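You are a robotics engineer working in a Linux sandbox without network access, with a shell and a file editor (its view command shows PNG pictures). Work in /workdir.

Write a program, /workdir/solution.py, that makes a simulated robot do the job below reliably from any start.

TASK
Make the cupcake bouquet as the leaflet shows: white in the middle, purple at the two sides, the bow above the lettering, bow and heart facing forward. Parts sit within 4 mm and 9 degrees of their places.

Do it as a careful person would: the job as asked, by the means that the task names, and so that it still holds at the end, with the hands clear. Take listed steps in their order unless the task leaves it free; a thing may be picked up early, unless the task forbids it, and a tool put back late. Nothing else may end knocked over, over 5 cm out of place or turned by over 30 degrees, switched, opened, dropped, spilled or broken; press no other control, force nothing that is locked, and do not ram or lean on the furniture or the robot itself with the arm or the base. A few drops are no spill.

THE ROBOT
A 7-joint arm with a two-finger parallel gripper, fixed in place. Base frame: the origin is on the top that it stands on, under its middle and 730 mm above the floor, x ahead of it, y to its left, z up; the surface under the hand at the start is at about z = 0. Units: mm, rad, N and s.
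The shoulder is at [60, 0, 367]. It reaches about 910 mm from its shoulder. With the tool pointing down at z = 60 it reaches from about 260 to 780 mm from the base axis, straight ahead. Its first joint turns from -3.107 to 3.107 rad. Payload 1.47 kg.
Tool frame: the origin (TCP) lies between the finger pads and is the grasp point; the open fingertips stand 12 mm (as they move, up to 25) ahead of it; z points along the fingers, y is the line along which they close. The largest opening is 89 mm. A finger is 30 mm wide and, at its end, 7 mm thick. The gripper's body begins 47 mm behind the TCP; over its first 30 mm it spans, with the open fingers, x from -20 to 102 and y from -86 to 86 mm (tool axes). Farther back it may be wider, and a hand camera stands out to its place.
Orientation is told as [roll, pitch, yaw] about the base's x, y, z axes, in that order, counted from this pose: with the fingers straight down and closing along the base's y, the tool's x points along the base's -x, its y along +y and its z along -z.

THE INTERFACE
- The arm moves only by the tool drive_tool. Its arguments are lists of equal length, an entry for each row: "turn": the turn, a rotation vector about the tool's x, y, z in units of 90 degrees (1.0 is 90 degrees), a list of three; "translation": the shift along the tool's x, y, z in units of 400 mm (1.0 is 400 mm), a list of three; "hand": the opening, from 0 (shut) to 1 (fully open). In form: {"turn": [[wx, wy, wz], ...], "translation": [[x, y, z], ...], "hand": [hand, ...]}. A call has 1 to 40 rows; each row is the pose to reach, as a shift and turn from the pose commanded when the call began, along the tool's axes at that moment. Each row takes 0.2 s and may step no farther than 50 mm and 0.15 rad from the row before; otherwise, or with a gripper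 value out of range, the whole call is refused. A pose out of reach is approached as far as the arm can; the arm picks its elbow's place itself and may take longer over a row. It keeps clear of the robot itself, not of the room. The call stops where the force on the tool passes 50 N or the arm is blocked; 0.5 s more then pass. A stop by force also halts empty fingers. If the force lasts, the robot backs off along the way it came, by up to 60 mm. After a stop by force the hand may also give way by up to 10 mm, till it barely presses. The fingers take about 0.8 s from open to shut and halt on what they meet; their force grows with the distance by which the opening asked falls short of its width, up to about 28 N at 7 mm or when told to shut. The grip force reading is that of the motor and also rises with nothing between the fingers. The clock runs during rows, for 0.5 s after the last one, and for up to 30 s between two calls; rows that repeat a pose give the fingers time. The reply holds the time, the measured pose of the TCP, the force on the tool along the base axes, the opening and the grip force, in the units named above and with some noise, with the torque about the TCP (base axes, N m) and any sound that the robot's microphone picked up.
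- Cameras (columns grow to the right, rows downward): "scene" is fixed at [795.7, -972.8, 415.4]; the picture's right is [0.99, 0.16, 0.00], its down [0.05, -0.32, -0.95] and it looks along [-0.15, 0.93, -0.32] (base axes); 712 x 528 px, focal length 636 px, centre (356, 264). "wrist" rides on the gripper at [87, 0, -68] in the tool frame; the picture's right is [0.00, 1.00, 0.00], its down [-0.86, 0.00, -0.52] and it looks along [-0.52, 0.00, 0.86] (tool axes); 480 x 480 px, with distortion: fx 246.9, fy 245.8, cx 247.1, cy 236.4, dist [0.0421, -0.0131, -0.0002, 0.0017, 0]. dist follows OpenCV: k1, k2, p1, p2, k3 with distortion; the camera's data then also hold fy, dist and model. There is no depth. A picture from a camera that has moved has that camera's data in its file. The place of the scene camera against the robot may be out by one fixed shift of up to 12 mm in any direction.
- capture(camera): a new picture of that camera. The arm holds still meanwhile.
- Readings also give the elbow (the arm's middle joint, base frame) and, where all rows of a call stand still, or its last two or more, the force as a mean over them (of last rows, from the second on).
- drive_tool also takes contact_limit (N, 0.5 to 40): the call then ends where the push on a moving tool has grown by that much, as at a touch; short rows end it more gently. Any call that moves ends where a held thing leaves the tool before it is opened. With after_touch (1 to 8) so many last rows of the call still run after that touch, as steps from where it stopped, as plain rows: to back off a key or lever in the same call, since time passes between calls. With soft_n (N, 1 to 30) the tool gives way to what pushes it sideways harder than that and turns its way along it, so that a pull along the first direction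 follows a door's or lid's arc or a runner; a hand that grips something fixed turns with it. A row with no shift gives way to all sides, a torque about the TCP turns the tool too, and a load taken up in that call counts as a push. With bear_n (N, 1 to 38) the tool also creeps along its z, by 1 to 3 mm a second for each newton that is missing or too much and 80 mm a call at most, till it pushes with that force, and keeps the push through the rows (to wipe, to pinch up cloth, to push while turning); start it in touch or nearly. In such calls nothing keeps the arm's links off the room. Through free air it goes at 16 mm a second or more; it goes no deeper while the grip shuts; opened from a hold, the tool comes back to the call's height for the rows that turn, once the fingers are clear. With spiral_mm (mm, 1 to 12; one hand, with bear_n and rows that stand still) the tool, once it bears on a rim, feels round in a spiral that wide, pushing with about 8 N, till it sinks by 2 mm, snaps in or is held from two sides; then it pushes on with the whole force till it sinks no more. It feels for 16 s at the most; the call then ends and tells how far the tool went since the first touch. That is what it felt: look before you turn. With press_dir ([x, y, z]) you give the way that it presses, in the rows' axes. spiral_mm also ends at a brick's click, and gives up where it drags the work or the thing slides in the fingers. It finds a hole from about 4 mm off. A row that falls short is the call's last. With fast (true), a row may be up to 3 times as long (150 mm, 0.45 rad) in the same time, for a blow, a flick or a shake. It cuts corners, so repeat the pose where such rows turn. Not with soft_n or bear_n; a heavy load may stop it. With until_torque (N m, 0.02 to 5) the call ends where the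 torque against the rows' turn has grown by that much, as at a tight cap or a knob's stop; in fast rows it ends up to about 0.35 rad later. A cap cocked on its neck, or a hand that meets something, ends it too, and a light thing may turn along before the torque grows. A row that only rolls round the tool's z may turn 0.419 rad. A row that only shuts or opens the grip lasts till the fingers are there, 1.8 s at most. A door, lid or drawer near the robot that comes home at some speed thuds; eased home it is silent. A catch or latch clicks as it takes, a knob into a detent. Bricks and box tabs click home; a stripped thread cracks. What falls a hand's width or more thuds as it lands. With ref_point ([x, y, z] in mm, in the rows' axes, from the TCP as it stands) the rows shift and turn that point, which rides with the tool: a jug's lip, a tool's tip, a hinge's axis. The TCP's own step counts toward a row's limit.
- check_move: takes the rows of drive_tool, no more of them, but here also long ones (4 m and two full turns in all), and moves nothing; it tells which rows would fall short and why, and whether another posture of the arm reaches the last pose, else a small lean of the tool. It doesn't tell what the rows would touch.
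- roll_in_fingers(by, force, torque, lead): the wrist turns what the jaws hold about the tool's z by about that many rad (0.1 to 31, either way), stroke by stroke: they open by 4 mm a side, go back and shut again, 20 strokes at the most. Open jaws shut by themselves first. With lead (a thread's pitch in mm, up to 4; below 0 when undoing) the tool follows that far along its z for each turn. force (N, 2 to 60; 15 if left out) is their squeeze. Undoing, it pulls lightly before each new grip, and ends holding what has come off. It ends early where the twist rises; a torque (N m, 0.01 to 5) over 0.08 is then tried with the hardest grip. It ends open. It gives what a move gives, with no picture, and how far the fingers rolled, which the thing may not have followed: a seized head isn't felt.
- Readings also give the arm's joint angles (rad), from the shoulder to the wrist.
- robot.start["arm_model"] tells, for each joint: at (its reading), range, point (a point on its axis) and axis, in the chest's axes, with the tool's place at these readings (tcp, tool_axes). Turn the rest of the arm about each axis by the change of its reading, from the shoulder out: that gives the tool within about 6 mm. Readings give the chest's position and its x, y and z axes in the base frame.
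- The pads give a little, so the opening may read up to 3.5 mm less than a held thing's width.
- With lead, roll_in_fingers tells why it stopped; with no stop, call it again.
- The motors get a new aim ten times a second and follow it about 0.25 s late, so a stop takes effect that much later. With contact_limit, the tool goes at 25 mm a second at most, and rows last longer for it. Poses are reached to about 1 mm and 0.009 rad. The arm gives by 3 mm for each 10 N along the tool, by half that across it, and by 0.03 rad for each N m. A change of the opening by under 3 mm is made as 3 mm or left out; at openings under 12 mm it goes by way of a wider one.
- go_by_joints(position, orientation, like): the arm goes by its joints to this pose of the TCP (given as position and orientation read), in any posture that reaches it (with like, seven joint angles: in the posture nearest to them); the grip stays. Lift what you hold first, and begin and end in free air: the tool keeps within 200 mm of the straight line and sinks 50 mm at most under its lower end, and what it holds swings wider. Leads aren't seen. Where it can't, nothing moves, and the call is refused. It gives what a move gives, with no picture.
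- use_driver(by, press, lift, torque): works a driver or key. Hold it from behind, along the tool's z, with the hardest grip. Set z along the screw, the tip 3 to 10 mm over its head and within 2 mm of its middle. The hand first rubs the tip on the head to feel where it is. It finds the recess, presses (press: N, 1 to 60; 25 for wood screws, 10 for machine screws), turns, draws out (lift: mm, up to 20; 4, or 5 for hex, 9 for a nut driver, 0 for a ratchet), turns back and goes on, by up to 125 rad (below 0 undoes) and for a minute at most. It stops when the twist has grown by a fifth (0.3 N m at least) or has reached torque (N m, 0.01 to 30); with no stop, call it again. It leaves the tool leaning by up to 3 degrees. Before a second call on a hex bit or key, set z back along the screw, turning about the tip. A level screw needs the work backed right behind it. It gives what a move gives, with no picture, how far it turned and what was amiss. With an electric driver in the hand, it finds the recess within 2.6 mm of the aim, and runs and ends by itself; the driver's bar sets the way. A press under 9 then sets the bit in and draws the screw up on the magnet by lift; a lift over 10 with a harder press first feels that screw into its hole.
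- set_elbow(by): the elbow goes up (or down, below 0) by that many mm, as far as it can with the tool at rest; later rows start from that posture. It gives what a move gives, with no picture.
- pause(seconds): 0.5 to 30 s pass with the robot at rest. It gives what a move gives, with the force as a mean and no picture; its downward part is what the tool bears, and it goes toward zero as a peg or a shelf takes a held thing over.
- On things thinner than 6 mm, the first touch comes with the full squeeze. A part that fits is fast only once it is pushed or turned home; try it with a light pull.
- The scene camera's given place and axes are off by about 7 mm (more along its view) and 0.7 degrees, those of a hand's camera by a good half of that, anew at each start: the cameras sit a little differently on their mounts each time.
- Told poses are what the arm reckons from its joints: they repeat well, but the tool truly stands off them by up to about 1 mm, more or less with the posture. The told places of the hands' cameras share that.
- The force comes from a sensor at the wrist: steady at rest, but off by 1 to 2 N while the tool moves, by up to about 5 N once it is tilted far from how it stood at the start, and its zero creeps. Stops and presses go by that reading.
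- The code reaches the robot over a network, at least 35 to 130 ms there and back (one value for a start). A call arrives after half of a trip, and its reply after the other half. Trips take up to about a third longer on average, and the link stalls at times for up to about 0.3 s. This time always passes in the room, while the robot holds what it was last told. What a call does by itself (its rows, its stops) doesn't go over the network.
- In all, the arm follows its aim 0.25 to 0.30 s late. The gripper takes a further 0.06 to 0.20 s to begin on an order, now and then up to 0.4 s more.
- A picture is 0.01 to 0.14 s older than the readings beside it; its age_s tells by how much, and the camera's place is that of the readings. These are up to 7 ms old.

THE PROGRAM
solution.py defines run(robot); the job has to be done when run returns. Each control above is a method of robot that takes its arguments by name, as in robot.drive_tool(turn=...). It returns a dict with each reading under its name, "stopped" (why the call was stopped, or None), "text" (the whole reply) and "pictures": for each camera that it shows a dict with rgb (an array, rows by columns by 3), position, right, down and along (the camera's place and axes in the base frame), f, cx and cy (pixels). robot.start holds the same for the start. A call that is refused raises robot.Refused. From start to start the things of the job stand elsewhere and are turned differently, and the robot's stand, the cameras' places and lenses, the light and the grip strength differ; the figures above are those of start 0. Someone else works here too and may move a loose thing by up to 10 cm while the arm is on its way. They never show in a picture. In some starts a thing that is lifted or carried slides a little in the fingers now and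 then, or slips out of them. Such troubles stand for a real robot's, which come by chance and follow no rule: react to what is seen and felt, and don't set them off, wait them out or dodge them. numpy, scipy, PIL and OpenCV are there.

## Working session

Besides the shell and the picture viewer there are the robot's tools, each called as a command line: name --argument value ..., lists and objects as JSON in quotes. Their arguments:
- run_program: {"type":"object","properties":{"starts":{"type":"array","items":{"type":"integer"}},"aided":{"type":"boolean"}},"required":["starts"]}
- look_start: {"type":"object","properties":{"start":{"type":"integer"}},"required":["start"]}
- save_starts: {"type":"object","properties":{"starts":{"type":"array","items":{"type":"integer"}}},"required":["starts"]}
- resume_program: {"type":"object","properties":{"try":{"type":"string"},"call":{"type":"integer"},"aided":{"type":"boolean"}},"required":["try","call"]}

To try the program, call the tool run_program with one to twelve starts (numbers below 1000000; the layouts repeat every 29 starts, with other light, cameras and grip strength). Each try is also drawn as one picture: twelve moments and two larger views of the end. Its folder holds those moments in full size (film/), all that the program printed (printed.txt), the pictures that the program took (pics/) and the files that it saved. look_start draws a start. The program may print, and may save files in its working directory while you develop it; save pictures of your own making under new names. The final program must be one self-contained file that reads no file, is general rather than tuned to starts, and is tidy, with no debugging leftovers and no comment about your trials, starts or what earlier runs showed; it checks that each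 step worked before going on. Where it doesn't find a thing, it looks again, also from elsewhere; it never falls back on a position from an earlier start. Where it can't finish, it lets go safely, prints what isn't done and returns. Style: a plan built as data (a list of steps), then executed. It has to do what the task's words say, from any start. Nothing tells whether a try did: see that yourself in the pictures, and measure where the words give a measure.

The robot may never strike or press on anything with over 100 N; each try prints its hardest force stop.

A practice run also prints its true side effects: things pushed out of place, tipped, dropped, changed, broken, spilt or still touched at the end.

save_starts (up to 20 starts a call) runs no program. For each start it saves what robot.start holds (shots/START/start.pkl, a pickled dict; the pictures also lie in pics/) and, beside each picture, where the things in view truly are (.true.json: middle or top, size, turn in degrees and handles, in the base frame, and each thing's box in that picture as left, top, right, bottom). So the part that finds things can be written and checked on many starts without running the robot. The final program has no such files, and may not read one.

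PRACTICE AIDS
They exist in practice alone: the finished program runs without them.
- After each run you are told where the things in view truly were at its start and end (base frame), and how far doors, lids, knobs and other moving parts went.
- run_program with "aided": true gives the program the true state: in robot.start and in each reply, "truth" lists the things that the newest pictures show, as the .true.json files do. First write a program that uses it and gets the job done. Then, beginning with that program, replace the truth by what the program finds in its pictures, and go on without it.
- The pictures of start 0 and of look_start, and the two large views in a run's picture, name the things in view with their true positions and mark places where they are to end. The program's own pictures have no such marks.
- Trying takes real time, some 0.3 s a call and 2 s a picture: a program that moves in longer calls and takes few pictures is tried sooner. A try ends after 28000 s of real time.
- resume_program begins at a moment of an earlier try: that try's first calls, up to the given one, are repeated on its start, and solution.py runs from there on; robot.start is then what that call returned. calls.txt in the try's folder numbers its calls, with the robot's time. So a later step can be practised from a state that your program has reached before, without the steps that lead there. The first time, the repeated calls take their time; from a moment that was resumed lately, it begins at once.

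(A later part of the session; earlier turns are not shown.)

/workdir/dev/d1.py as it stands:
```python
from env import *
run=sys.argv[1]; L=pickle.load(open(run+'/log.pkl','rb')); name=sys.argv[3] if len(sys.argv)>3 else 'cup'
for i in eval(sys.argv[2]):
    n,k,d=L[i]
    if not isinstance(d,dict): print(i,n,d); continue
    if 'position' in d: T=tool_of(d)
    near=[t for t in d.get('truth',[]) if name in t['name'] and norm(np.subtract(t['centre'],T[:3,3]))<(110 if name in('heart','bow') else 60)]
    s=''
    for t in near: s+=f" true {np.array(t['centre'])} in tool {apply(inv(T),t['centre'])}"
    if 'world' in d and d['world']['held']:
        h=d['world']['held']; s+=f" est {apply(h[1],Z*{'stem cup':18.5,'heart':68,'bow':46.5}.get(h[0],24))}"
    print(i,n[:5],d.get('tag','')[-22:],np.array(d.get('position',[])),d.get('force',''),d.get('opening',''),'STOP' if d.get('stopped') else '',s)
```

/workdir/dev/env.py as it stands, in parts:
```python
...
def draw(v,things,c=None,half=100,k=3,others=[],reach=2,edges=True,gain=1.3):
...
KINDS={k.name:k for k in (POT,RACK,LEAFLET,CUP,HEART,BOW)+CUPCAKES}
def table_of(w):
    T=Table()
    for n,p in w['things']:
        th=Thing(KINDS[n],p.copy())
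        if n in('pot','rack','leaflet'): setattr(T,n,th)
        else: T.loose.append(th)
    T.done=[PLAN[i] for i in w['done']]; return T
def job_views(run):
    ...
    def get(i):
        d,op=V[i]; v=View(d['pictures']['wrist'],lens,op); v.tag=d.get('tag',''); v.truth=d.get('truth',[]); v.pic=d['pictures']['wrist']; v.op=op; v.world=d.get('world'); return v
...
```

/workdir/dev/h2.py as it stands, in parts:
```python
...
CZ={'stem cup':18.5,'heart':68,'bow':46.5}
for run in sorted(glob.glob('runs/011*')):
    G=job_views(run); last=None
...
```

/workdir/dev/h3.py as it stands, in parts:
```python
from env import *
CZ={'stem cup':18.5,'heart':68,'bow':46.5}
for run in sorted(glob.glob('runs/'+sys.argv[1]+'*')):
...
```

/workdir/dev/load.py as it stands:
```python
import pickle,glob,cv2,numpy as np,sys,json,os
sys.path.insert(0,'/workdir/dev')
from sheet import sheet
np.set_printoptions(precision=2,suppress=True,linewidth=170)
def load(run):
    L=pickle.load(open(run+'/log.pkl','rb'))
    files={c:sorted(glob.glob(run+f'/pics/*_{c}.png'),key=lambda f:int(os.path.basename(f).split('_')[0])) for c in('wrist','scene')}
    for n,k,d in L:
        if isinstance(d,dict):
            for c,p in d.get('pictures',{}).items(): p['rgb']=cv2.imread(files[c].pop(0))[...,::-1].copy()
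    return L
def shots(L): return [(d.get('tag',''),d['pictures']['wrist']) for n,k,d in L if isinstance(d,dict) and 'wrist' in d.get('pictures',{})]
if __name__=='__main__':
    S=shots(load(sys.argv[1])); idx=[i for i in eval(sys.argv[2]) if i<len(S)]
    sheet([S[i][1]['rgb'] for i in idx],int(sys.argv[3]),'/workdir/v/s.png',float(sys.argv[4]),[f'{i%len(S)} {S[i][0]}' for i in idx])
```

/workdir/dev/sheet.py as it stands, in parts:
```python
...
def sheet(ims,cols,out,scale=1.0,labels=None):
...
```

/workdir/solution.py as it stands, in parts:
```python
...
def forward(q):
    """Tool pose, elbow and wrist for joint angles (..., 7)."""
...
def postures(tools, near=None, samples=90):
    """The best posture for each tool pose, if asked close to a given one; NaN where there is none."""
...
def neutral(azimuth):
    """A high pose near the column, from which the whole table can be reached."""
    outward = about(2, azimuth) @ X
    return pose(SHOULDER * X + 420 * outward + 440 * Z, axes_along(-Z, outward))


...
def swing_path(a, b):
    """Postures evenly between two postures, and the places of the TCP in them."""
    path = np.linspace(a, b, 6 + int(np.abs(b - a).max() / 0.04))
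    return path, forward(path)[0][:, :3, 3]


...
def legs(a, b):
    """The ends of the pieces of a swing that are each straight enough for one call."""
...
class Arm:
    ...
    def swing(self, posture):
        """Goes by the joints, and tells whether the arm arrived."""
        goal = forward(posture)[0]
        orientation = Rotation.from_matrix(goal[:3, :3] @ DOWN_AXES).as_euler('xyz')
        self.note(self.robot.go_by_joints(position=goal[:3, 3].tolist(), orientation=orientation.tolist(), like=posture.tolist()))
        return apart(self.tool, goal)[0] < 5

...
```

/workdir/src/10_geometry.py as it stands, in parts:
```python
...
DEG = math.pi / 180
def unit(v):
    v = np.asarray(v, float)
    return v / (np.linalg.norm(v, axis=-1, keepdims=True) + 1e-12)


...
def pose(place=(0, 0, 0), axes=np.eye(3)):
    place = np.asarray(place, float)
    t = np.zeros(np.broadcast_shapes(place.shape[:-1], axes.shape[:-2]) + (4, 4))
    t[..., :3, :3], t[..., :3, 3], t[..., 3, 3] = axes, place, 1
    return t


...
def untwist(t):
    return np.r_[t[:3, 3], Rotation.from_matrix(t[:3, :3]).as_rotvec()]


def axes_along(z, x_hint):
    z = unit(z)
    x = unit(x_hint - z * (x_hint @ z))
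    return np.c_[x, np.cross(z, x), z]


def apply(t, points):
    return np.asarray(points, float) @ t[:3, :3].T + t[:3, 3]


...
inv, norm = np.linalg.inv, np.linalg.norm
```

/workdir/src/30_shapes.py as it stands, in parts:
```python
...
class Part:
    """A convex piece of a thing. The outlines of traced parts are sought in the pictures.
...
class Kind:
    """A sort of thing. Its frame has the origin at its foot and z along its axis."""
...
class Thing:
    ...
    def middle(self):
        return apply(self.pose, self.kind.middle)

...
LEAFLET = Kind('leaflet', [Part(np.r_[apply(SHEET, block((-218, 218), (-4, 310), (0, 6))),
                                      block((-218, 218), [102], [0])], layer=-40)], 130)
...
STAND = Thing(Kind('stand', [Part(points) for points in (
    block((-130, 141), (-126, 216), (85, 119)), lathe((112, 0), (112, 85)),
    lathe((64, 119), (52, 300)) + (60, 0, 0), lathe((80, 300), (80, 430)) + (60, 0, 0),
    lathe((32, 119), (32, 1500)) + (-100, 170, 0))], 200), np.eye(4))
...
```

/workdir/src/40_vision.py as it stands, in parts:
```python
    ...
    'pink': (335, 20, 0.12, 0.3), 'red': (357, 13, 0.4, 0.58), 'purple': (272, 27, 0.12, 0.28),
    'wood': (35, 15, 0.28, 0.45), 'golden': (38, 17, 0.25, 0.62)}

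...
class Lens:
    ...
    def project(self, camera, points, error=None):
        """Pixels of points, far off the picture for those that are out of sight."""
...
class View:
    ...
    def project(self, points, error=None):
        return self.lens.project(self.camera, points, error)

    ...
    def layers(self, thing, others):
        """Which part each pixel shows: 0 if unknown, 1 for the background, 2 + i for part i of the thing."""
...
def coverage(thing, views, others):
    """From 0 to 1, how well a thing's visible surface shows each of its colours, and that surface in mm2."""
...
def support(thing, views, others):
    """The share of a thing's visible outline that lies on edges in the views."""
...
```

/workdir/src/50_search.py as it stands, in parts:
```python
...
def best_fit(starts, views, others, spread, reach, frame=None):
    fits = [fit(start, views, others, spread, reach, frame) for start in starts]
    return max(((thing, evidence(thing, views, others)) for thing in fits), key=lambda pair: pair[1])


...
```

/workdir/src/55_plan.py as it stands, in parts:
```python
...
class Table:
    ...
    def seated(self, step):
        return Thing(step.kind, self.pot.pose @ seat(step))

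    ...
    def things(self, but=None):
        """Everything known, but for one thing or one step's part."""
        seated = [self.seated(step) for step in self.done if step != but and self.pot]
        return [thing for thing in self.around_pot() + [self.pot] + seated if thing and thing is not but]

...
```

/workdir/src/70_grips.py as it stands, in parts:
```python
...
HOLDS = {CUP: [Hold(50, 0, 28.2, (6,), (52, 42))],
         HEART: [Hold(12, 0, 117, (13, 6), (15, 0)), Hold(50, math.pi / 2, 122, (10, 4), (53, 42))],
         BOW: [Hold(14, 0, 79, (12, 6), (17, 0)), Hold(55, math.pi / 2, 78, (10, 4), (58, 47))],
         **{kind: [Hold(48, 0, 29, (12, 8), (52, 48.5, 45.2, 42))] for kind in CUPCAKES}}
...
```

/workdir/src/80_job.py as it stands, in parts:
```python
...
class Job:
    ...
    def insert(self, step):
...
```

```bash
cd /workdir && python3 dev/d1.py runs/011_start11 "list(range(242,257))+list(range(275,293))" cake | cut -c1-170; cat > dev/h4.py <<'E'
from env import *
G=job_views(sys.argv[1]); ims=[]; ids=eval(sys.argv[2])
for i in ids:
    v=G(i); T=table_of(v.world); th=[t for t in T.things() if t is not STAND and t.kind is not LEAFLET and unit(t.middle-v.eye)@v.camera[:3,2]>.6]
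    if v.world['held']: th.append(Thing(KINDS[v.world['held'][0]],v.tool@v.world['held'][1]))
    ims.append(draw(v,th,c=apply(v.tool,(0,0,40)),half=int(sys.argv[3]) if len(sys.argv)>3 else 120,k=float(sys.argv[4]) if len(sys.argv)>4 else 2,edges=False,gain=1.1))
sheet(ims,3,'v/s.png',1,[f'{i} {G.all[i][-25:]}' for i in ids])
E
python3 - <<'E'
import sys; sys.path.insert(0,'dev')
from env import *
G=job_views('runs/011_start11'); print([i for i in G.all if i>240])
E
```

```text
242 drive ute/attempt/take/slide [ 234.8 -317.2   46.8] [-0.2, 0.4, -0.1] 64.4   true [ 230. -316.   26.] in tool [-0.98  0.65 21.35]
243 captu execute/attempt/take []     true [ 230. -316.   26.] in tool [-0.98  0.65 21.35]
244 drive ute/attempt/take/slide [ 236.4 -317.2   45.4] [-0.3, 0.1, 0.0] 64.4   true [ 230. -316.   26.] in tool [-2.45  1.33 20.27]
245 drive cute/attempt/take/grip [ 236.1 -317.4   45.2] [-0.7, 0.1, 0.3] 42.9 STOP  true [ 230. -315.   26.] in tool [-2.43  0.06 20.14]
246 drive pt/take/withdraw/slide [ 235.3 -316.9   95.3] [-0.1, 0.0, -0.5] 42.9   true [ 230. -315.   76.] in tool [-1.59  0.4  20.04]
247 captu empt/take/measure_held []     true [ 230. -315.   76.] in tool [-1.59  0.4  20.04] est [ 0.    0.   20.19]
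248 go_by r_over/go/travel/swing [524.6   4.2 267.1] [-0.4, -0.1, -0.2] 42.9   true [518.  -3. 250.] in tool [-1.96  0.35 19.59]
249 go_by r_over/go/travel/swing [525.    4.5 207.7] [0.3, 0.3, -0.5] 42.9   true [518.  -3. 190.] in tool [-2.13  0.28 20.35]
250 captu pt/insert/measure_held []     true [519.  -3. 190.] in tool [-1.48  0.99 20.06] est [ 0.    0.   20.19]
251 drive e/attempt/insert/slide [514.4  -4.6 165.6] [-0.3, -0.3, 0.0] 42.9   true [509. -11. 148.] in tool [-2.29  0.33 19.35]
252 captu pt/insert/measure_held []     true [509. -11. 148.] in tool [-2.29  0.33 19.35] est [-5.85  0.35 23.45]
253 drive e/attempt/insert/slide [514.2  -6.9 160.6] [-0.4, -0.5, -0.2] 42.9   true [509. -13. 143.] in tool [-1.96  0.29 19.24]
254 drive e/attempt/insert/slide [507.8 -11.7 146.2] [-0.5, -0.5, 0.8] 42.9   true [503. -17. 132.] in tool [-2.41  0.03 15.72]
255 drive pt/insert/release/grip [508.5 -11.5 146. ] [-0.1, -0.4, 0.3] 56.4   true [501. -21. 131.] in tool [-6.78  1.   18.02]
256 drive /insert/withdraw/slide [527.7   8.5 210.2] [-0.5, -0.2, 0.3] 56.4  
275 drive e/attempt/insert/slide [ 391.5 -152.8  171.1] [-0.6, -0.3, -0.2] 43.2   true [ 394. -145.  151.] in tool [ 1.3   0.35 21.66]
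276 captu pt/insert/measure_held []     true [ 394. -145.  151.] in tool [ 1.3   0.35 21.66] est [-8.66  0.38 28.49]
277 drive e/attempt/insert/slide [ 392.7 -151.   165.2] [-0.7, -0.3, -0.2] 43.6   true [ 395. -144.  146.] in tool [ 1.36  0.73 20.51]
278 drive e/attempt/insert/slide [ 394.9 -148.4  155.8] [-0.5, 0.0, -0.1] 43.2 STOP  true [ 397. -142.  138.] in tool [ 1.23  0.6  18.98]
279 drive e/attempt/insert/slide [ 391.3 -152.8  172.3] [-0.3, -0.3, -0.5] 43.2   true [ 393. -146.  154.] in tool [ 0.73  0.81 19.57]
280 captu pt/insert/measure_held []     true [ 393. -146.  154.] in tool [ 0.73  0.81 19.57] est [-8.66  0.38 28.49]
281 drive e/attempt/insert/slide [ 394.1 -150.   165.2] [-0.9, -0.6, -0.4] 43.2   true [ 396. -143.  147.] in tool [ 1.07  0.47 19.56]
282 drive e/attempt/insert/slide [ 397.2 -147.3  154.9] [-0.6, -0.2, -0.3] 43.2 STOP  true [ 399. -141.  139.] in tool [ 0.85  0.21 17.17]
283 drive e/attempt/insert/slide [ 391.3 -152.7  171.9] [-0.5, -0.3, -0.3] 43.2   true [ 393. -147.  156.] in tool [ 1.04  0.85 16.92]
284 captu pt/insert/measure_held []     true [ 393. -147.  156.] in tool [ 1.04  0.85 16.92] est [-8.66  0.38 28.49]
285 drive e/attempt/insert/slide [ 392.3 -150.3  165.6] [-0.4, -0.3, 0.0] 43.2   true [ 394. -144.  149.] in tool [ 0.84  0.56 17.81]
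286 drive e/attempt/insert/slide [ 396.2 -145.2  152. ] [-0.7, -0.1, -0.1] 43.2 STOP  true [ 397. -140.  137.] in tool [ 0.32  1.2  15.85]
287 drive pt/insert/release/grip [ 396.2 -145.2  152. ] [-0.6, -0.2, -0.1] 56.8   true [ 381. -132.  128.] in tool [-16.34   5.21  26.21]
288 drive /insert/withdraw/slide [ 376.  -165.   216.2] [-0.6, -0.1, -0.2] 56.8  
289 captu execute/attempt []    
290 drive mpt/take/approach/grip [ 376.2 -165.   216.3] [-0.6, -0.1, 0.0] 63.7  
291 go_by proach/go/travel/swing [ 418.9 -235.6  173. ] [-0.6, -0.3, -0.3] 63.7  
292 go_by proach/go/travel/swing [ 416.3 -234.   113.5] [-0.5, -0.6, 0.2] 63.7  
[243, 247, 250, 252, 257, 261, 264, 267, 271, 274, 276, 280, 284, 289, 293, 296, 300, 303, 305, 308, 310, 312, 314, 316, 318, 320, 322, 324, 326, 328]
```

```bash
cd /workdir && python3 dev/h4.py runs/011_start11 "[243,247,252,257,276,305]"
```

```text
(no output)
```

View /workdir/v/s.png

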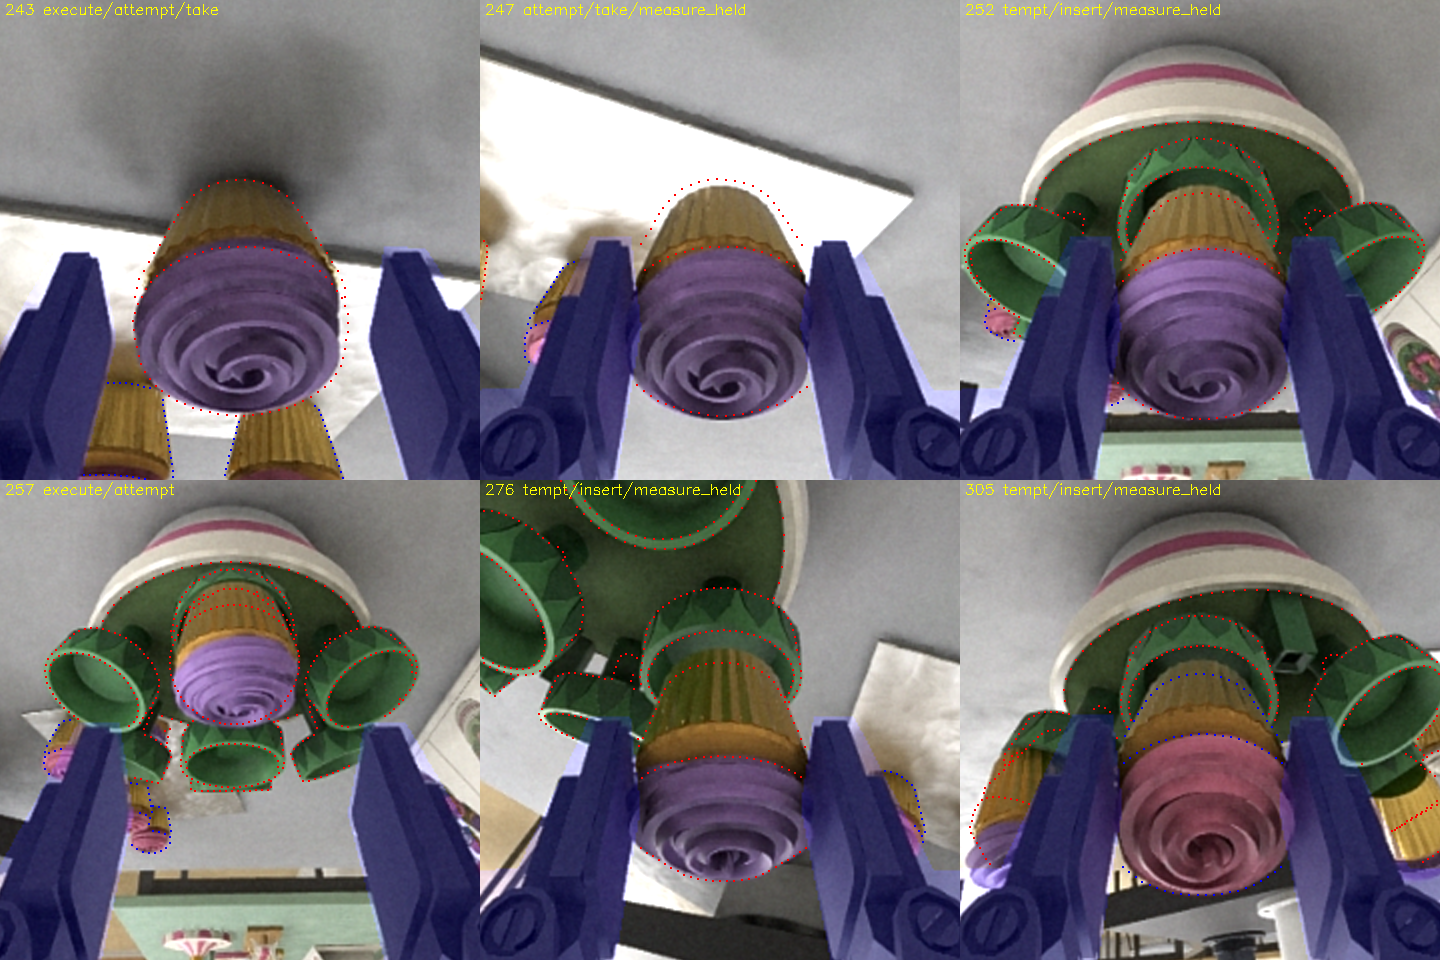

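```bash
cd /workdir && cat > dev/h5.py <<'E'
from env import *
G=job_views('runs/011_start11'); v=G(257); T=table_of(v.world); print(v.world['done'])
st=T.done[-1]; t=T.seated(st); print(t.kind.name,t.middle,t.axis)
c=v.layers(t,T.things(but=st)); print(np.unique(c,return_counts=True)); print(support(t,[v],T.things(but=st)),coverage(t,[v],T.things(but=st)))
im=draw(v,[t],others=T.things(but=st),half=60,k=4); u=v.project(t.middle).astype(int)
cc=cv2.resize(c[u[1]-60:u[1]+60,u[0]-60:u[0]+60]*80,None,fx=4,fy=4,interpolation=0)
sheet([im,np.dstack([cc]*3)],2,'v/s.png',1,['',''])
for i,(x,y) in ((276,(680,690)),(276,(740,690)),(305,(1200,690)),(252,(1200,215))):
    v=G(i); u=v.project(apply(v.tool,(0,0,40))); p=(u+(np.array([x%480,y%480])/2-120)).astype(int); print(cv2.cvtColor(v.rgb[p[1]-3:p[1]+3,p[0]-3:p[0]+3].mean((0,1),keepdims=True).astype(np.float32),cv2.COLOR_RGB2HSV))
E
python3 dev/h5.py
```

```text
[0, 1, 2, 3, 4, 5, 6, 7]
purple cupcake [500.55 -20.4  128.55] [0.28 0.29 0.91]
(array([0, 1, 2, 3], dtype=uint8), array([ 46859, 180021,    402,   3118]))
0.17045673536928585 (np.float64(0.6703558787656377), np.float64(1844.3277777925837))
[[[66.38  0.73 57.44]]]
[[[45.39  0.62 86.05]]]
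[[[41.29  0.54 89.1 ]]]
[[[ 40.53   0.53 118.99]]]
```

View /workdir/v/s.png

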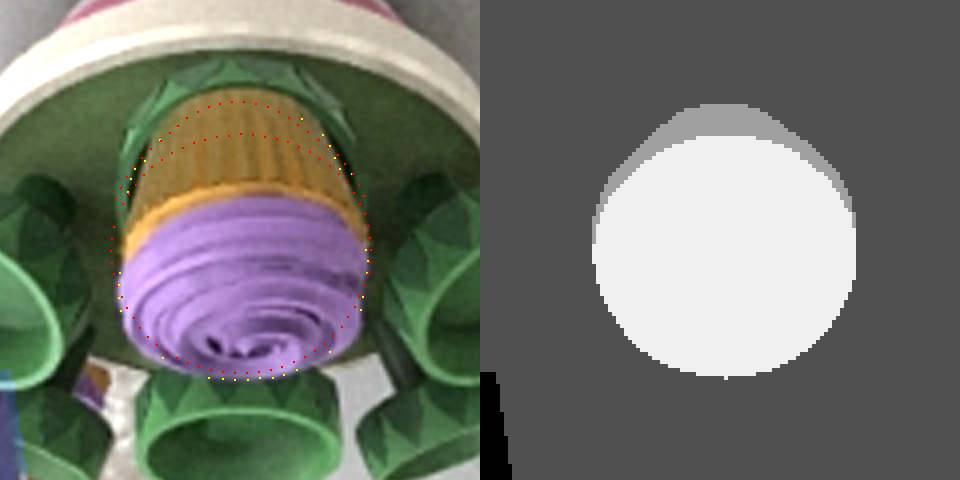

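```bash
cd /workdir && sed -i "s/'golden': (38, 17, 0.25, 0.62)/'golden': (44, 24, 0.25, 0.62)/" src/40_vision.py && cat > dev/h6.py <<'E'
from env import *
CZ={'stem cup':18.5,'heart':68,'bow':46.5}
for run in sorted(glob.glob('runs/011*')):
    G=job_views(run); last=None
    for i,tag in G.all.items():
        if not tag.endswith('measure_held'): continue
        v=G(i)
        if 'take' in tag:
            name,hp=v.world['held']; K=KINDS[name]; n=0
            A=inv(hp)@np.diag([1,min(1,(v.op-.3)/HOLDS[K][0].width),1,1])@hp
            K2=Kind(name,[Part(apply(A,p.points),p.colour,facing=p.facing) for p in K.parts],K.middle[2])
        n+=1
        if n>3: continue
        c=Z*CZ.get(name,24)
        tr=[apply(inv(v.tool),t['centre']) for t in v.truth if norm(np.subtract(t['centre'],v.tool[:3,3]))<45] or [np.zeros(3)*np.nan]
        t=Thing(K2,v.tool@hp); fr=pose(axes=axes_along(t.middle-v.eye,v.tool[:3,0]))
        out=f"{i} {name[:4]} true {(tr[0]-apply(hp,c))[::2].round(1)}"
        for sp in ((2,.4,.05,.005,.05,.005),(3,.4,3,.005,.1,.005)):
            f,s=best_fit([t],[v],[],np.array(sp),4,fr); d=untwist(inv(pose(apply(hp,c)))@inv(v.tool)@f.pose@inv(hp)@pose(apply(hp,c)))
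            out+=f" | {d[:3].round(1)} {d[4]/DEG:.1f} s{support(f,[v],[]):.2f} {s:.2f}"
        print(out)
E
python3 dev/h6.py
```

```text
42 stem true [-0.1  0.4] | [ 0.2 -0.   0.2] 0.1 s0.82 0.77 | [ 0.6 -0.  -0.1] 0.3 s0.83 0.77
45 stem true [-0.6 -0.4] | [ 0.3 -0.   0.2] 0.1 s0.92 0.83 | [ 0.1 -0.   0.4] 0.0 s0.92 0.83
47 stem true [-0.9  0. ] | [ 0.3 -0.   0.3] 0.0 s0.90 0.81 | [ 0.4 -0.   0.2] 0.1 s0.90 0.81
63 stem true [-0.4  0.2] | [-0.2  0.  -0.2] -0.1 s0.91 0.87 | [-0.3 -0.  -0.1] -0.2 s0.91 0.87
66 stem true [-1.6 -0.5] | [-0.1 -0.1 -0.1] 0.1 s0.89 0.76 | [-0.5 -0.1  0.1] -0.1 s0.89 0.75
68 stem true [-1.6 -0.7] | [-0.1 -0.1 -0.1] 0.2 s0.91 0.77 | [-0.4 -0.1  0.1] 0.0 s0.89 0.76
83 stem true [-1.5 -0.9] | [-0.5 -0.1 -0.5] -0.2 s0.85 0.71 | [-0.9 -0.  -0.3] -0.4 s0.85 0.71
85 stem true [-1.5 -1.1] | [-0.6 -0.1 -0.6] -0.3 s0.84 0.69 | [-0.1 -0.1 -0.9] -0.0 s0.84 0.69
87 stem true [-1.4 -1.3] | [-0.6 -0.  -0.6] -0.2 s0.87 0.73 | [-0.1 -0.  -0.9] 0.1 s0.87 0.74
103 stem true [-1.9  0.6] | [-0.4 -0.1 -0.3] -0.5 s0.90 0.83 | [-1.2 -0.1  0.4] -0.8 s0.91 0.84
105 stem true [-2.3  0.4] | [-0.  -0.1 -0.3] 1.0 s0.88 0.76 | [-2.1 -0.   1.6] 0.2 s0.91 0.80
107 stem true [-1.1  0.1] | [ 0.   0.  -0.2] 1.0 s0.84 0.71 | [-2.3  0.   1.8] 0.1 s0.90 0.77
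128 stem true [-2.8 -0.1] | [-0.1  0.  -0.1] 0.8 s0.82 0.63 | [-0.7  0.   0.1] -0.1 s0.83 0.64
131 stem true [-1.4  0.8] | [-0.3  0.  -0.3] -0.1 s0.72 0.72 | [-0.2  0.  -0.3] 0.1 s0.72 0.72
133 stem true [-1.   0.6] | [-0.3  0.  -0.3] -0.0 s0.76 0.76 | [-0.3  0.  -0.3] -0.0 s0.76 0.76
193 stem true [-0.5 -0.2] | [-0.1 -0.1  0.2] -1.0 s0.90 0.81 | [-1.5 -0.1  1.5] -1.6 s0.84 0.77
195 stem true [-1.2  0.6] | [-0.1 -0.2  0.1] -0.9 s0.91 0.84 | [-0.7 -0.2  0.7] -1.2 s0.91 0.84
197 stem true [-1.  -0.3] | [-0.1 -0.1  0.2] -1.1 s0.89 0.82 | [-1.1 -0.   1.2] -1.6 s0.84 0.78
217 stem true [ 1.  -0.1] | [0.6 0.2 0.7] -0.2 s0.88 0.78 | [-1.5  0.2  2.6] -1.1 s0.91 0.81
220 stem true [-0.1  0.1] | [ 0.7 -0.   0.7] -0.1 s0.89 0.75 | [-0.7 -0.1  2.1] -0.7 s0.91 0.78
222 stem true [0.1 0.2] | [ 0.7 -0.   0.6] 0.4 s0.74 0.64 | [ 0.  -0.   1.4] -0.4 s0.72 0.62
247 purp true [-2.8 -0.6] | [-0.8  0.  -0.7] -1.7 s0.86 0.68 | [-1.9  0.1  0.2] -2.1 s0.90 0.73
250 purp true [-2.7 -0.7] | [-0.8  0.1 -0.7] -1.7 s0.87 0.76 | [-1.5  0.1 -0. ] -1.9 s0.89 0.78
252 purp true [-3.5 -0.6] | [-0.9 -0.  -0.8] -1.7 s0.89 0.78 | [-1.1 -0.  -0.6] -1.8 s0.89 0.79
271 purp true [-1.7  0.9] | [-0.3  0.1 -0.3] 0.1 s0.58 0.46 | [-2.9  0.2  3.8] 2.6 s0.81 0.69
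274 purp true [-1.6  0.7] | [-0.1 -0.3 -0.2] 0.6 s0.59 0.50 | [-2.7  0.1  3.5] 2.3 s0.83 0.74
276 purp true [-0.9  1.3] | [-0.3  0.  -0.3] 0.1 s0.58 0.50 | [-2.8  0.2  3.7] 2.4 s0.84 0.75
300 pink true [-0.5 -0.5] | [-0.4  0.1 -0.5] 1.7 s0.75 0.64 | [-2.   0.1  0.9] 1.2 s0.84 0.73
303 pink true [-0.9 -0.7] | [-0.3  0.1 -0.5] 2.1 s0.79 0.69 | [-1.4  0.   0.4] 1.8 s0.85 0.75
305 pink true [-0.7 -0. ] | [-0.3  0.  -0.5] 2.1 s0.82 0.72 | [-1.2  0.   0.3] 1.7 s0.86 0.77
41 stem true [-0.3 -0. ] | [0.2 0.2 0.2] -0.0 s0.94 0.86 | [ 0.4  0.2 -0. ] 0.2 s0.94 0.86
44 stem true [-0.1 -0.1] | [0.3 0.3 0.3] 0.3 s0.76 0.68 | [0.6 0.2 0.1] 0.6 s0.78 0.69
46 stem true [-0.2  0.2] | [0.4 0.3 0.3] 0.4 s0.76 0.67 | [ 0.8  0.2 -0. ] 0.7 s0.76 0.68
61 stem true [1.5 0.1] | [0.7 0.2 0.7] 0.0 s0.82 0.78 | [0.5 0.2 0.9] -0.1 s0.83 0.79
64 stem true [ 1.6 -0.4] | [0.8 0.2 0.8] 0.1 s0.92 0.87 | [1.2 0.2 0.4] 0.5 s0.93 0.87
66 stem true [ 2.1 -1. ] | [0.8 0.2 0.8] 0.0 s0.85 0.80 | [1.2 0.2 0.4] 0.3 s0.85 0.80
94 stem true [-1.   0.4] | [0.2 0.3 0.2] 0.6 s0.76 0.71 | [-0.7  0.3  0.8] -0.3 s0.77 0.72
96 stem true [-0.7  0. ] | [0.3 0.2 0.2] 0.7 s0.82 0.81 | [-0.   0.2  0.4] 0.4 s0.82 0.82
98 stem true [-1.1 -0. ] | [0.2 0.2 0.2] 0.6 s0.77 0.76 | [0.2 0.2 0.2] 0.5 s0.77 0.76
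113 stem true [-0.5  0.3] | [-0.2  0.2 -0.1] -0.2 s0.92 0.92 | [ 0.4  0.2 -0.6] 0.2 s0.93 0.93
115 stem true [-1.   0.2] | [-0.2  0.2 -0.2] -0.3 s0.85 0.85 | [ 0.3  0.2 -0.5] 0.0 s0.85 0.85
117 stem true [-1.5  0.2] | [-0.2  0.2 -0.1] -0.2 s0.87 0.86 | [ 0.5  0.2 -0.6] 0.2 s0.88 0.88
132 stem true [1.8 0.1] | [0.9 0.1 0.9] 0.3 s0.62 0.46 | [0.3 0.1 1.6] 0.1 s0.63 0.47
134 stem true [1.4 1. ] | [0.7 0.2 0.8] -0.4 s0.87 0.81 | [ 1.7  0.2 -0.1] 0.3 s0.88 0.81
136 stem true [1.2 1. ] | [0.7 0.2 0.8] -0.4 s0.87 0.82 | [ 1.9  0.2 -0.2] 0.4 s0.89 0.83
151 stem true [-0.3 -1. ] | [-0.2  0.2 -0.2] -0.2 s0.77 0.72 | [ 0.2  0.2 -0.4] 0.1 s0.76 0.71
```

```bash
cd /workdir && cat > dev/x1.py <<'E'

np.set_printoptions(precision=2,suppress=True,linewidth=170)
def sv(q):
    T=forward(q)[0]; J=np.stack([untwist(inv(T)@forward(q+1e-4*e)[0])*1e4/[300,300,300,1,1,1] for e in np.eye(7)],1); return np.linalg.svd(J)[1][-1]
def run(robot):
    out=open('dev.txt','w',buffering=1); arm=Arm(robot); rng=np.random.default_rng(0)
    N=postures([neutral(0.6)])[0]; arm.swing(postures([neutral(-0.5)])[0]); arm.swing(N)
    q0=np.array([0.2,0.09,0.24,2.66,-1.13,-0.24,-0.17])
    for k in range(36):
        q=q0+(k>0)*rng.normal(size=7)*[.1,.12,.2,.05,.5,.25,.6]
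        if forward(q)[0][2,3]<110: continue
        try:
            for e in legs(arm.joints,q): arm.swing(e)
            print('ok ',q,f'{sv(q):.3f}',np.abs(arm.joints-q).max().round(2),file=out)
        except robot.Refused as ex: print('REF',e,f'{sv(e):.3f}',str(ex)[:30],file=out)
        try:
            for e in legs(arm.joints,N): arm.swing(e)
        except robot.Refused as ex: print('  back REF',file=out)
E
cat src/*.py dev/x1.py > solution.py
```

```text
(no output)
```

resume_program --try "011_start20" --call 2

```text
start 20: the program ran to its end; ended at 220 s after 92 calls; force stops 0; side effects: none; picture: runs/014_start20/film.png
truly, at the start (base frame, mm): bouquet pot middle [397.0, -415.0, 59.0], turned 174.0 degrees; green stem cup middle [706.0, -145.0, 19.0], turned 74.0 degrees; green stem cup middle [690.0, -281.0, 29.0], turned -180.0 degrees; green stem cup middle [690.0, -355.0, 29.0], turned -180.0 degrees; green stem cup middle [620.0, -281.0, 29.0], turned -180.0 degrees; green stem cup middle [550.0, -281.0, 29.0], turned -180.0 degrees; green stem cup middle [565.0, -448.0, 19.0], turned 165.0 degrees; green stem cup middle [590.0, -545.0, 19.0], turned 88.0 degrees; white rose cupcake middle [125.0, -267.0, 28.0], turned 98.0 degrees; purple rose cupcake middle [124.0, -494.0, 24.0], turned -72.0 degrees; pink rose cupcake middle [194.0, -257.0, 28.0], turned -168.0 degrees; pink rose cupcake middle [-50.0, -343.0, 27.0], turned 100.0 degrees; purple rose cupcake middle [204.0, -330.0, 28.0], turned -74.0 degrees; pink rose cupcake middle [55.0, -277.0, 28.0], turned -27.0 degrees; pink rose cupcake middle [221.0, -517.0, 24.0], turned 120.0 degrees; pink bow pick middle [760.0, -355.0, 55.0], turned -180.0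 degrees
truly, at the end (base frame, mm): bouquet pot middle [397.0, -415.0, 59.0], turned 174.0 degrees; green stem cup middle [706.0, -145.0, 19.0], turned 74.0 degrees; green stem cup middle [690.0, -281.0, 29.0], turned -180.0 degrees; green stem cup middle [690.0, -355.0, 29.0], turned -180.0 degrees; green stem cup middle [620.0, -281.0, 29.0], turned -180.0 degrees; green stem cup middle [550.0, -281.0, 29.0], turned -180.0 degrees; green stem cup middle [565.0, -448.0, 19.0], turned 165.0 degrees; green stem cup middle [590.0, -545.0, 19.0], turned 88.0 degrees; white rose cupcake middle [125.0, -267.0, 28.0], turned 98.0 degrees; purple rose cupcake middle [124.0, -494.0, 24.0], turned -72.0 degrees; pink rose cupcake middle [194.0, -257.0, 28.0], turned -168.0 degrees; pink rose cupcake middle [-50.0, -343.0, 27.0], turned 100.0 degrees; purple rose cupcake middle [204.0, -330.0, 28.0], turned -74.0 degrees; pink rose cupcake middle [55.0, -277.0, 28.0], turned -27.0 degrees; pink rose cupcake middle [221.0, -517.0, 24.0], turned 120.0 degrees; pink bow pick middle [760.0, -355.0, 55.0], turned -180.0 degrees
```

```bash
cd /workdir && cat runs/014*/dev.txt
```

```text
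ok  [ 0.2   0.09  0.24  2.66 -1.13 -0.24 -0.17] 0.032 0.04
ok  [ 0.29  0.01 -0.01  2.63 -1.11 -0.82 -0.3 ] 0.212 0.05
ok  [ 0.08  0.    0.13  2.64 -0.92  0.02 -0.25] 0.064 0.14
ok  [ 0.34  0.01  0.31  2.71 -1.08 -0.43 -0.72] 0.090 0.02
ok  [ 0.15  0.12  0.04  2.65 -1.21 -0.1  -0.04] 0.026 0.03
ok  [ 0.24  0.01  0.21  2.7  -0.38 -0.55  0.74] 0.147 0.06
ok  [ 0.33  0.13 -0.    2.66 -0.8  -0.56  0.07] 0.145 0.02
ok  [ 0.24  0.17  0.    2.63 -1.35 -0.53  0.87] 0.124 0.01
ok  [ 0.15  0.13  0.19  2.74 -0.47 -0.08 -1.49] 0.050 0.03
ok  [ 0.21  0.17  0.44  2.63 -0.22 -0.57 -0.57] 0.170 0.02
ok  [ 0.29  0.1   0.64  2.67 -1.45 -0.33 -0.82] 0.058 0.01
ok  [ 0.36  0.04  0.09  2.67 -0.61 -0.2  -0.52] 0.027 0.05
ok  [ 0.07 -0.08  0.34  2.71 -1.21 -0.51  0.35] 0.114 0.07
ok  [ 0.07  0.    0.36  2.55 -0.94 -0.39 -0.1 ] 0.079 0.2
ok  [ 0.19  0.11  0.38  2.62 -0.42 -0.06  0.34] 0.051 0.03
ok  [ 0.32  0.18  0.41  2.66 -1.84 -0.27 -0.63] 0.043 0.07
ok  [ 0.06  0.12  0.13  2.61 -1.65 -0.17  0.05] 0.004 0.06
ok  [ 0.33  0.09  0.45  2.73 -0.55 -0.83  0.57] 0.208 0.02
ok  [ 0.23  0.14  0.31  2.68 -0.97 -0.33 -1.31] 0.069 0.08
ok  [ 0.19 -0.01  0.46  2.65 -1.09 -0.45 -0.48] 0.098 0.1
ok  [ 0.2  -0.09  0.3   2.65 -1.72 -0.84  0.14] 0.240 0.11
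ok  [ 0.17  0.03  0.19  2.75 -1.15 -0.22 -1.06] 0.023 0.1
ok  [ 0.36  0.2   0.45  2.66 -0.67 -0.15  0.2 ] 0.063 0.03
ok  [ 0.18 -0.09  0.45  2.56 -1.25 -0.29 -0.8 ] 0.044 0.14
ok  [ 0.26  0.07  0.15  2.69 -1.37  0.11  0.04] 0.097 0.03
ok  [ 0.15 -0.14 -0.02  2.71 -1.16 -0.31  0.82] 0.053 0.03
ok  [ 0.07  0.02  0.15  2.69 -1.46 -0.39 -1.13] 0.077 0.18
ok  [ 0.27  0.19  0.14  2.67 -1.78 -0.36  0.66] 0.071 0.03
ok  [ 0.14 -0.01  0.85  2.66 -2.14 -0.4   0.24] 0.083 0.22
ok  [ 0.15  0.25  0.44  2.65 -1.37 -0.49 -0.59] 0.110 0.01
ok  [ 0.05  0.23  0.56  2.6  -1.72 -0.68 -0.75] 0.187 0.03
ok  [-0.11 -0.05  0.5   2.64 -0.7  -0.36  0.89] 0.075 0.16
ok  [ 0.22  0.04  0.75  2.64 -1.74 -0.19 -0.19] 0.004 0.25
```

```bash
cd /workdir && python3 - <<'E'
import pickle,glob
L=pickle.load(open('runs/011_start20/log.pkl','rb')); k=L[153][1]; print(L[153][2])
open('solution.py','w').write(''.join(open(f).read() for f in sorted(glob.glob('src/*.py')))+f'''
np.set_printoptions(precision=2,suppress=True,linewidth=170)
def run(robot):
    out=open('dev.txt','w',buffering=1); arm=Arm(robot); arm.asked=42
    N=postures([neutral(-.8)])[0]; arm.swing(N)
    q0=np.array({k['like']}); T=forward(q0)[0]; print(T,forward(q0)[1:],file=out)
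    for d in ((0,0,0),(0,0,10),(0,0,25),(0,0,50),(0,20,0),(20,0,0),(-20,0,0),None,1):
        q=q0+[.1,0,0,0,0,0,0] if d is None else q0+[.4,0,0,0,0,0,0] if d==1 else postures([pose(d)@T],near=q0)[0]
        try:
            for e in legs(arm.joints,q): arm.swing(e)
            print('ok ',d,q,np.abs(arm.joints-q).max().round(2),file=out)
        except robot.Refused as ex: print('REF',d,e,str(ex)[:30],file=out)
        for e in legs(arm.joints,N): arm.swing(e)
''')
E
```

```text
it found no way there; nothing moved
```

resume_program --try "011_start20" --call 152

```text
start 20: the program ran to its end; ended at 223 s after 21 calls; force stops 0; side effects: cb cup3 is still touched; picture: runs/015_start20/film.png
truly, at the start (base frame, mm): bouquet pot middle [397.0, -415.0, 59.0], turned 174.0 degrees; green stem cup middle [706.0, -145.0, 19.0], turned 74.0 degrees; green stem cup middle [690.0, -281.0, 29.0], turned -180.0 degrees; green stem cup middle [690.0, -355.0, 29.0], turned -180.0 degrees; green stem cup middle [620.0, -281.0, 29.0], turned -180.0 degrees; green stem cup middle [550.0, -281.0, 29.0], turned -180.0 degrees; green stem cup middle [565.0, -448.0, 19.0], turned 165.0 degrees; green stem cup middle [590.0, -545.0, 19.0], turned 88.0 degrees; white rose cupcake middle [125.0, -267.0, 28.0], turned 98.0 degrees; purple rose cupcake middle [124.0, -494.0, 24.0], turned -72.0 degrees; pink rose cupcake middle [194.0, -257.0, 28.0], turned -168.0 degrees; pink rose cupcake middle [-50.0, -343.0, 27.0], turned 100.0 degrees; purple rose cupcake middle [204.0, -330.0, 28.0], turned -74.0 degrees; pink rose cupcake middle [55.0, -277.0, 28.0], turned -27.0 degrees; pink rose cupcake middle [221.0, -517.0, 24.0], turned 120.0 degrees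; pink bow pick middle [760.0, -355.0, 55.0], turned -180.0 degrees
truly, at the end (base frame, mm): bouquet pot middle [397.0, -415.0, 59.0], turned 174.0 degrees; green stem cup middle [462.0, -425.0, 99.0], turned 81.0 degrees; green stem cup middle [436.0, -365.0, 99.0], turned -143.0 degrees; green stem cup middle [350.0, -300.0, 414.0], turned 159.0 degrees; green stem cup middle [357.0, -472.0, 99.0], turned 142.0 degrees; green stem cup middle [423.0, -479.0, 99.0], turned -174.0 degrees; green stem cup middle [331.0, -411.0, 99.0], turned 112.0 degrees; green stem cup middle [590.0, -545.0, 19.0], turned 88.0 degrees; white rose cupcake middle [125.0, -267.0, 28.0], turned 98.0 degrees; purple rose cupcake middle [124.0, -494.0, 24.0], turned -72.0 degrees; pink rose cupcake middle [194.0, -257.0, 28.0], turned -168.0 degrees; pink rose cupcake middle [-50.0, -343.0, 27.0], turned 100.0 degrees; purple rose cupcake middle [204.0, -330.0, 28.0], turned -74.0 degrees; pink rose cupcake middle [55.0, -277.0, 28.0], turned -27.0 degrees; pink rose cupcake middle [221.0, -517.0, 24.0], turned 120.0 degrees; pink bow pick middle [760.0, -354.0, 55.0], turned 180.0 degrees
```

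```bash
cd /workdir && cat runs/015*/dev.txt
```

```text
[[   0.9     0.12    0.41  350.58]
 [   0.26   -0.91   -0.32 -322.6 ]
 [   0.34    0.39   -0.85  185.83]
 [   0.      0.      0.      1.  ]] (array([ 87.89, -73.61, 654.07]), array([ 179.68, -252.96,  366.45]))
REF (0, 0, 0) [-1.37  0.09  0.24  2.66 -1.13 -0.24 -0.17] it found no way there; nothing
REF (0, 0, 10) [-1.2   0.09  0.05  2.54 -1.66 -0.25  0.36] it found no way there; nothing
REF (0, 0, 25) [-0.93  0.08 -0.2   2.42 -2.07 -0.29  0.83] it found no way there; nothing
ok  (0, 0, 50) [-0.08 -0.24 -0.9   2.76 -0.39  0.01 -0.83] 0.02
REF (0, 20, 0) [-1.22  0.04  0.15  2.75 -0.95 -0.26 -0.3 ] it found no way there; nothing
REF (20, 0, 0) [-1.26  0.11  0.21  2.65 -1.   -0.22 -0.23] it found no way there; nothing
REF (-20, 0, 0) [-1.37  0.08  0.17  2.68 -1.26 -0.28 -0.1 ] it found no way there; nothing
REF None [-1.27  0.09  0.24  2.66 -1.13 -0.24 -0.17] it found no way there; nothing
REF 1 [-0.97  0.09  0.24  2.66 -1.13 -0.24 -0.17] it found no way there; nothing
```

```bash
cd /workdir && cat > dev/x1.py <<'E'

np.set_printoptions(precision=2,suppress=True,linewidth=170)
def sv(q):
    T=forward(q)[0]; J=np.stack([untwist(inv(T)@forward(q+1e-4*e)[0])*1e4/[300,300,300,1,1,1] for e in np.eye(7)],1); return np.linalg.svd(J)[1][-1]
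def run(robot):
    out=open('dev.txt','w',buffering=1); arm=Arm(robot); rng=np.random.default_rng(0)
    for q1 in (-1.37,-.97,-.5,0.2):
      for da in (0,.3,.6,.9):
        N=postures([neutral(q1+da)])[0]
        for e in legs(arm.joints,N): arm.swing(e)
        q=np.array([q1,0.09,0.24,2.66,-1.13,-0.24,-0.17]); a=arm.joints; _,track=swing_path(a,q); dev=norm(track-np.linspace(track[0], track[-1], len(track)),axis=1).max()
        try:
            for e in legs(arm.joints,q): arm.swing(e)
            print('ok ',q1,da,a,round(dev),np.abs(arm.joints-q).max().round(2),file=out)
        except robot.Refused as ex: print('REF',q1,da,a,round(dev),file=out)
        for e in legs(arm.joints,N): arm.swing(e)
E
cat src/*.py dev/x1.py > solution.py
```

```text
(no output)
```

resume_program --try "011_start20" --call 152

```text
start 20: the program ran to its end; ended at 290 s after 48 calls; force stops 0; side effects: none; picture: runs/016_start20/film.png
truly, at the start (base frame, mm): bouquet pot middle [397.0, -415.0, 59.0], turned 174.0 degrees; green stem cup middle [706.0, -145.0, 19.0], turned 74.0 degrees; green stem cup middle [690.0, -281.0, 29.0], turned -180.0 degrees; green stem cup middle [690.0, -355.0, 29.0], turned -180.0 degrees; green stem cup middle [620.0, -281.0, 29.0], turned -180.0 degrees; green stem cup middle [550.0, -281.0, 29.0], turned -180.0 degrees; green stem cup middle [565.0, -448.0, 19.0], turned 165.0 degrees; green stem cup middle [590.0, -545.0, 19.0], turned 88.0 degrees; white rose cupcake middle [125.0, -267.0, 28.0], turned 98.0 degrees; purple rose cupcake middle [124.0, -494.0, 24.0], turned -72.0 degrees; pink rose cupcake middle [194.0, -257.0, 28.0], turned -168.0 degrees; pink rose cupcake middle [-50.0, -343.0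, 27.0], turned 100.0 degrees; purple rose cupcake middle [204.0, -330.0, 28.0], turned -74.0 degrees; pink rose cupcake middle [55.0, -277.0, 28.0], turned -27.0 degrees; pink rose cupcake middle [221.0, -517.0, 24.0], turned 120.0 degrees; pink bow pick middle [760.0, -355.0, 55.0], turned -180.0 degrees
truly, at the end (base frame, mm): bouquet pot middle [397.0, -415.0, 59.0], turned 174.0 degrees; green stem cup middle [462.0, -425.0, 99.0], turned 81.0 degrees; green stem cup middle [436.0, -365.0, 99.0], turned -143.0 degrees; green stem cup middle [357.0, -472.0, 99.0], turned 142.0 degrees; green stem cup middle [423.0, -479.0, 99.0], turned -174.0 degrees; green stem cup middle [331.0, -411.0, 99.0], turned 112.0 degrees; green stem cup middle [590.0, -545.0, 19.0], turned 88.0 degrees; white rose cupcake middle [125.0, -267.0, 28.0], turned 98.0 degrees; purple rose cupcake middle [124.0, -494.0, 24.0], turned -72.0 degrees; pink rose cupcake middle [194.0, -257.0, 28.0], turned -168.0 degrees; pink rose cupcake middle [-50.0, -343.0, 27.0], turned 100.0 degrees; purple rose cupcake middle [204.0, -330.0, 28.0], turned -74.0 degrees; pink rose cupcake middle [55.0, -277.0, 28.0], turned -27.0 degrees; pink bow pick middle [760.0, -354.0, 55.0], turned 180.0 degrees; red heart pick middle [835.0, -355.0, 76.0], turned 180.0 degrees
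```

```bash
cd /workdir && cat runs/016*/dev.txt
```

```text
REF -1.37 0 [-1.13 -0.21 -0.21  1.93 -0.04  1.41  0.04] 139
REF -1.37 0.3 [-1.29 -0.2   0.19  1.93  0.04  1.41 -0.04] 138
REF -1.37 0.6 [-0.95 -0.2   0.17  1.93  0.03  1.41 -0.03] 135
REF -1.37 0.9 [-0.27 -0.2  -0.18  1.93 -0.04  1.41  0.03] 132
REF -0.97 0 [-1.13 -0.2   0.14  1.93  0.02  1.41 -0.02] 145
REF -0.97 0.3 [-0.45 -0.2  -0.19  1.93 -0.04  1.41  0.03] 131
REF -0.97 0.6 [-0.55 -0.2   0.16  1.93  0.03  1.41 -0.02] 135
ok  -0.97 0.9 [-0.04 -0.2  -0.08  1.93 -0.02  1.42  0.02] 133 0.06
ok  -0.5 0 [-0.28 -0.2  -0.19  1.93 -0.04  1.42  0.03] 140 0.04
ok  -0.5 0.3 [ 0.01 -0.2  -0.18  1.93 -0.04  1.41  0.03] 132 0.04
ok  -0.5 0.6 [-0.1  -0.2   0.18  1.93  0.04  1.41 -0.03] 136 0.03
ok  -0.5 0.9 [ 0.62 -0.2  -0.2   1.93 -0.04  1.41  0.03] 132 0.03
ok  0.2 0 [ 0.01 -0.21  0.17  1.93  0.04  1.41 -0.04] 145 0.06
ok  0.2 0.3 [ 0.28 -0.21  0.19  1.93  0.04  1.41 -0.04] 138 0.04
ok  0.2 0.6 [ 0.58 -0.2   0.2   1.93  0.04  1.41 -0.03] 136 0.08
ok  0.2 0.9 [ 1.26 -0.2  -0.14  1.93 -0.03  1.41  0.03] 133 0.07
```

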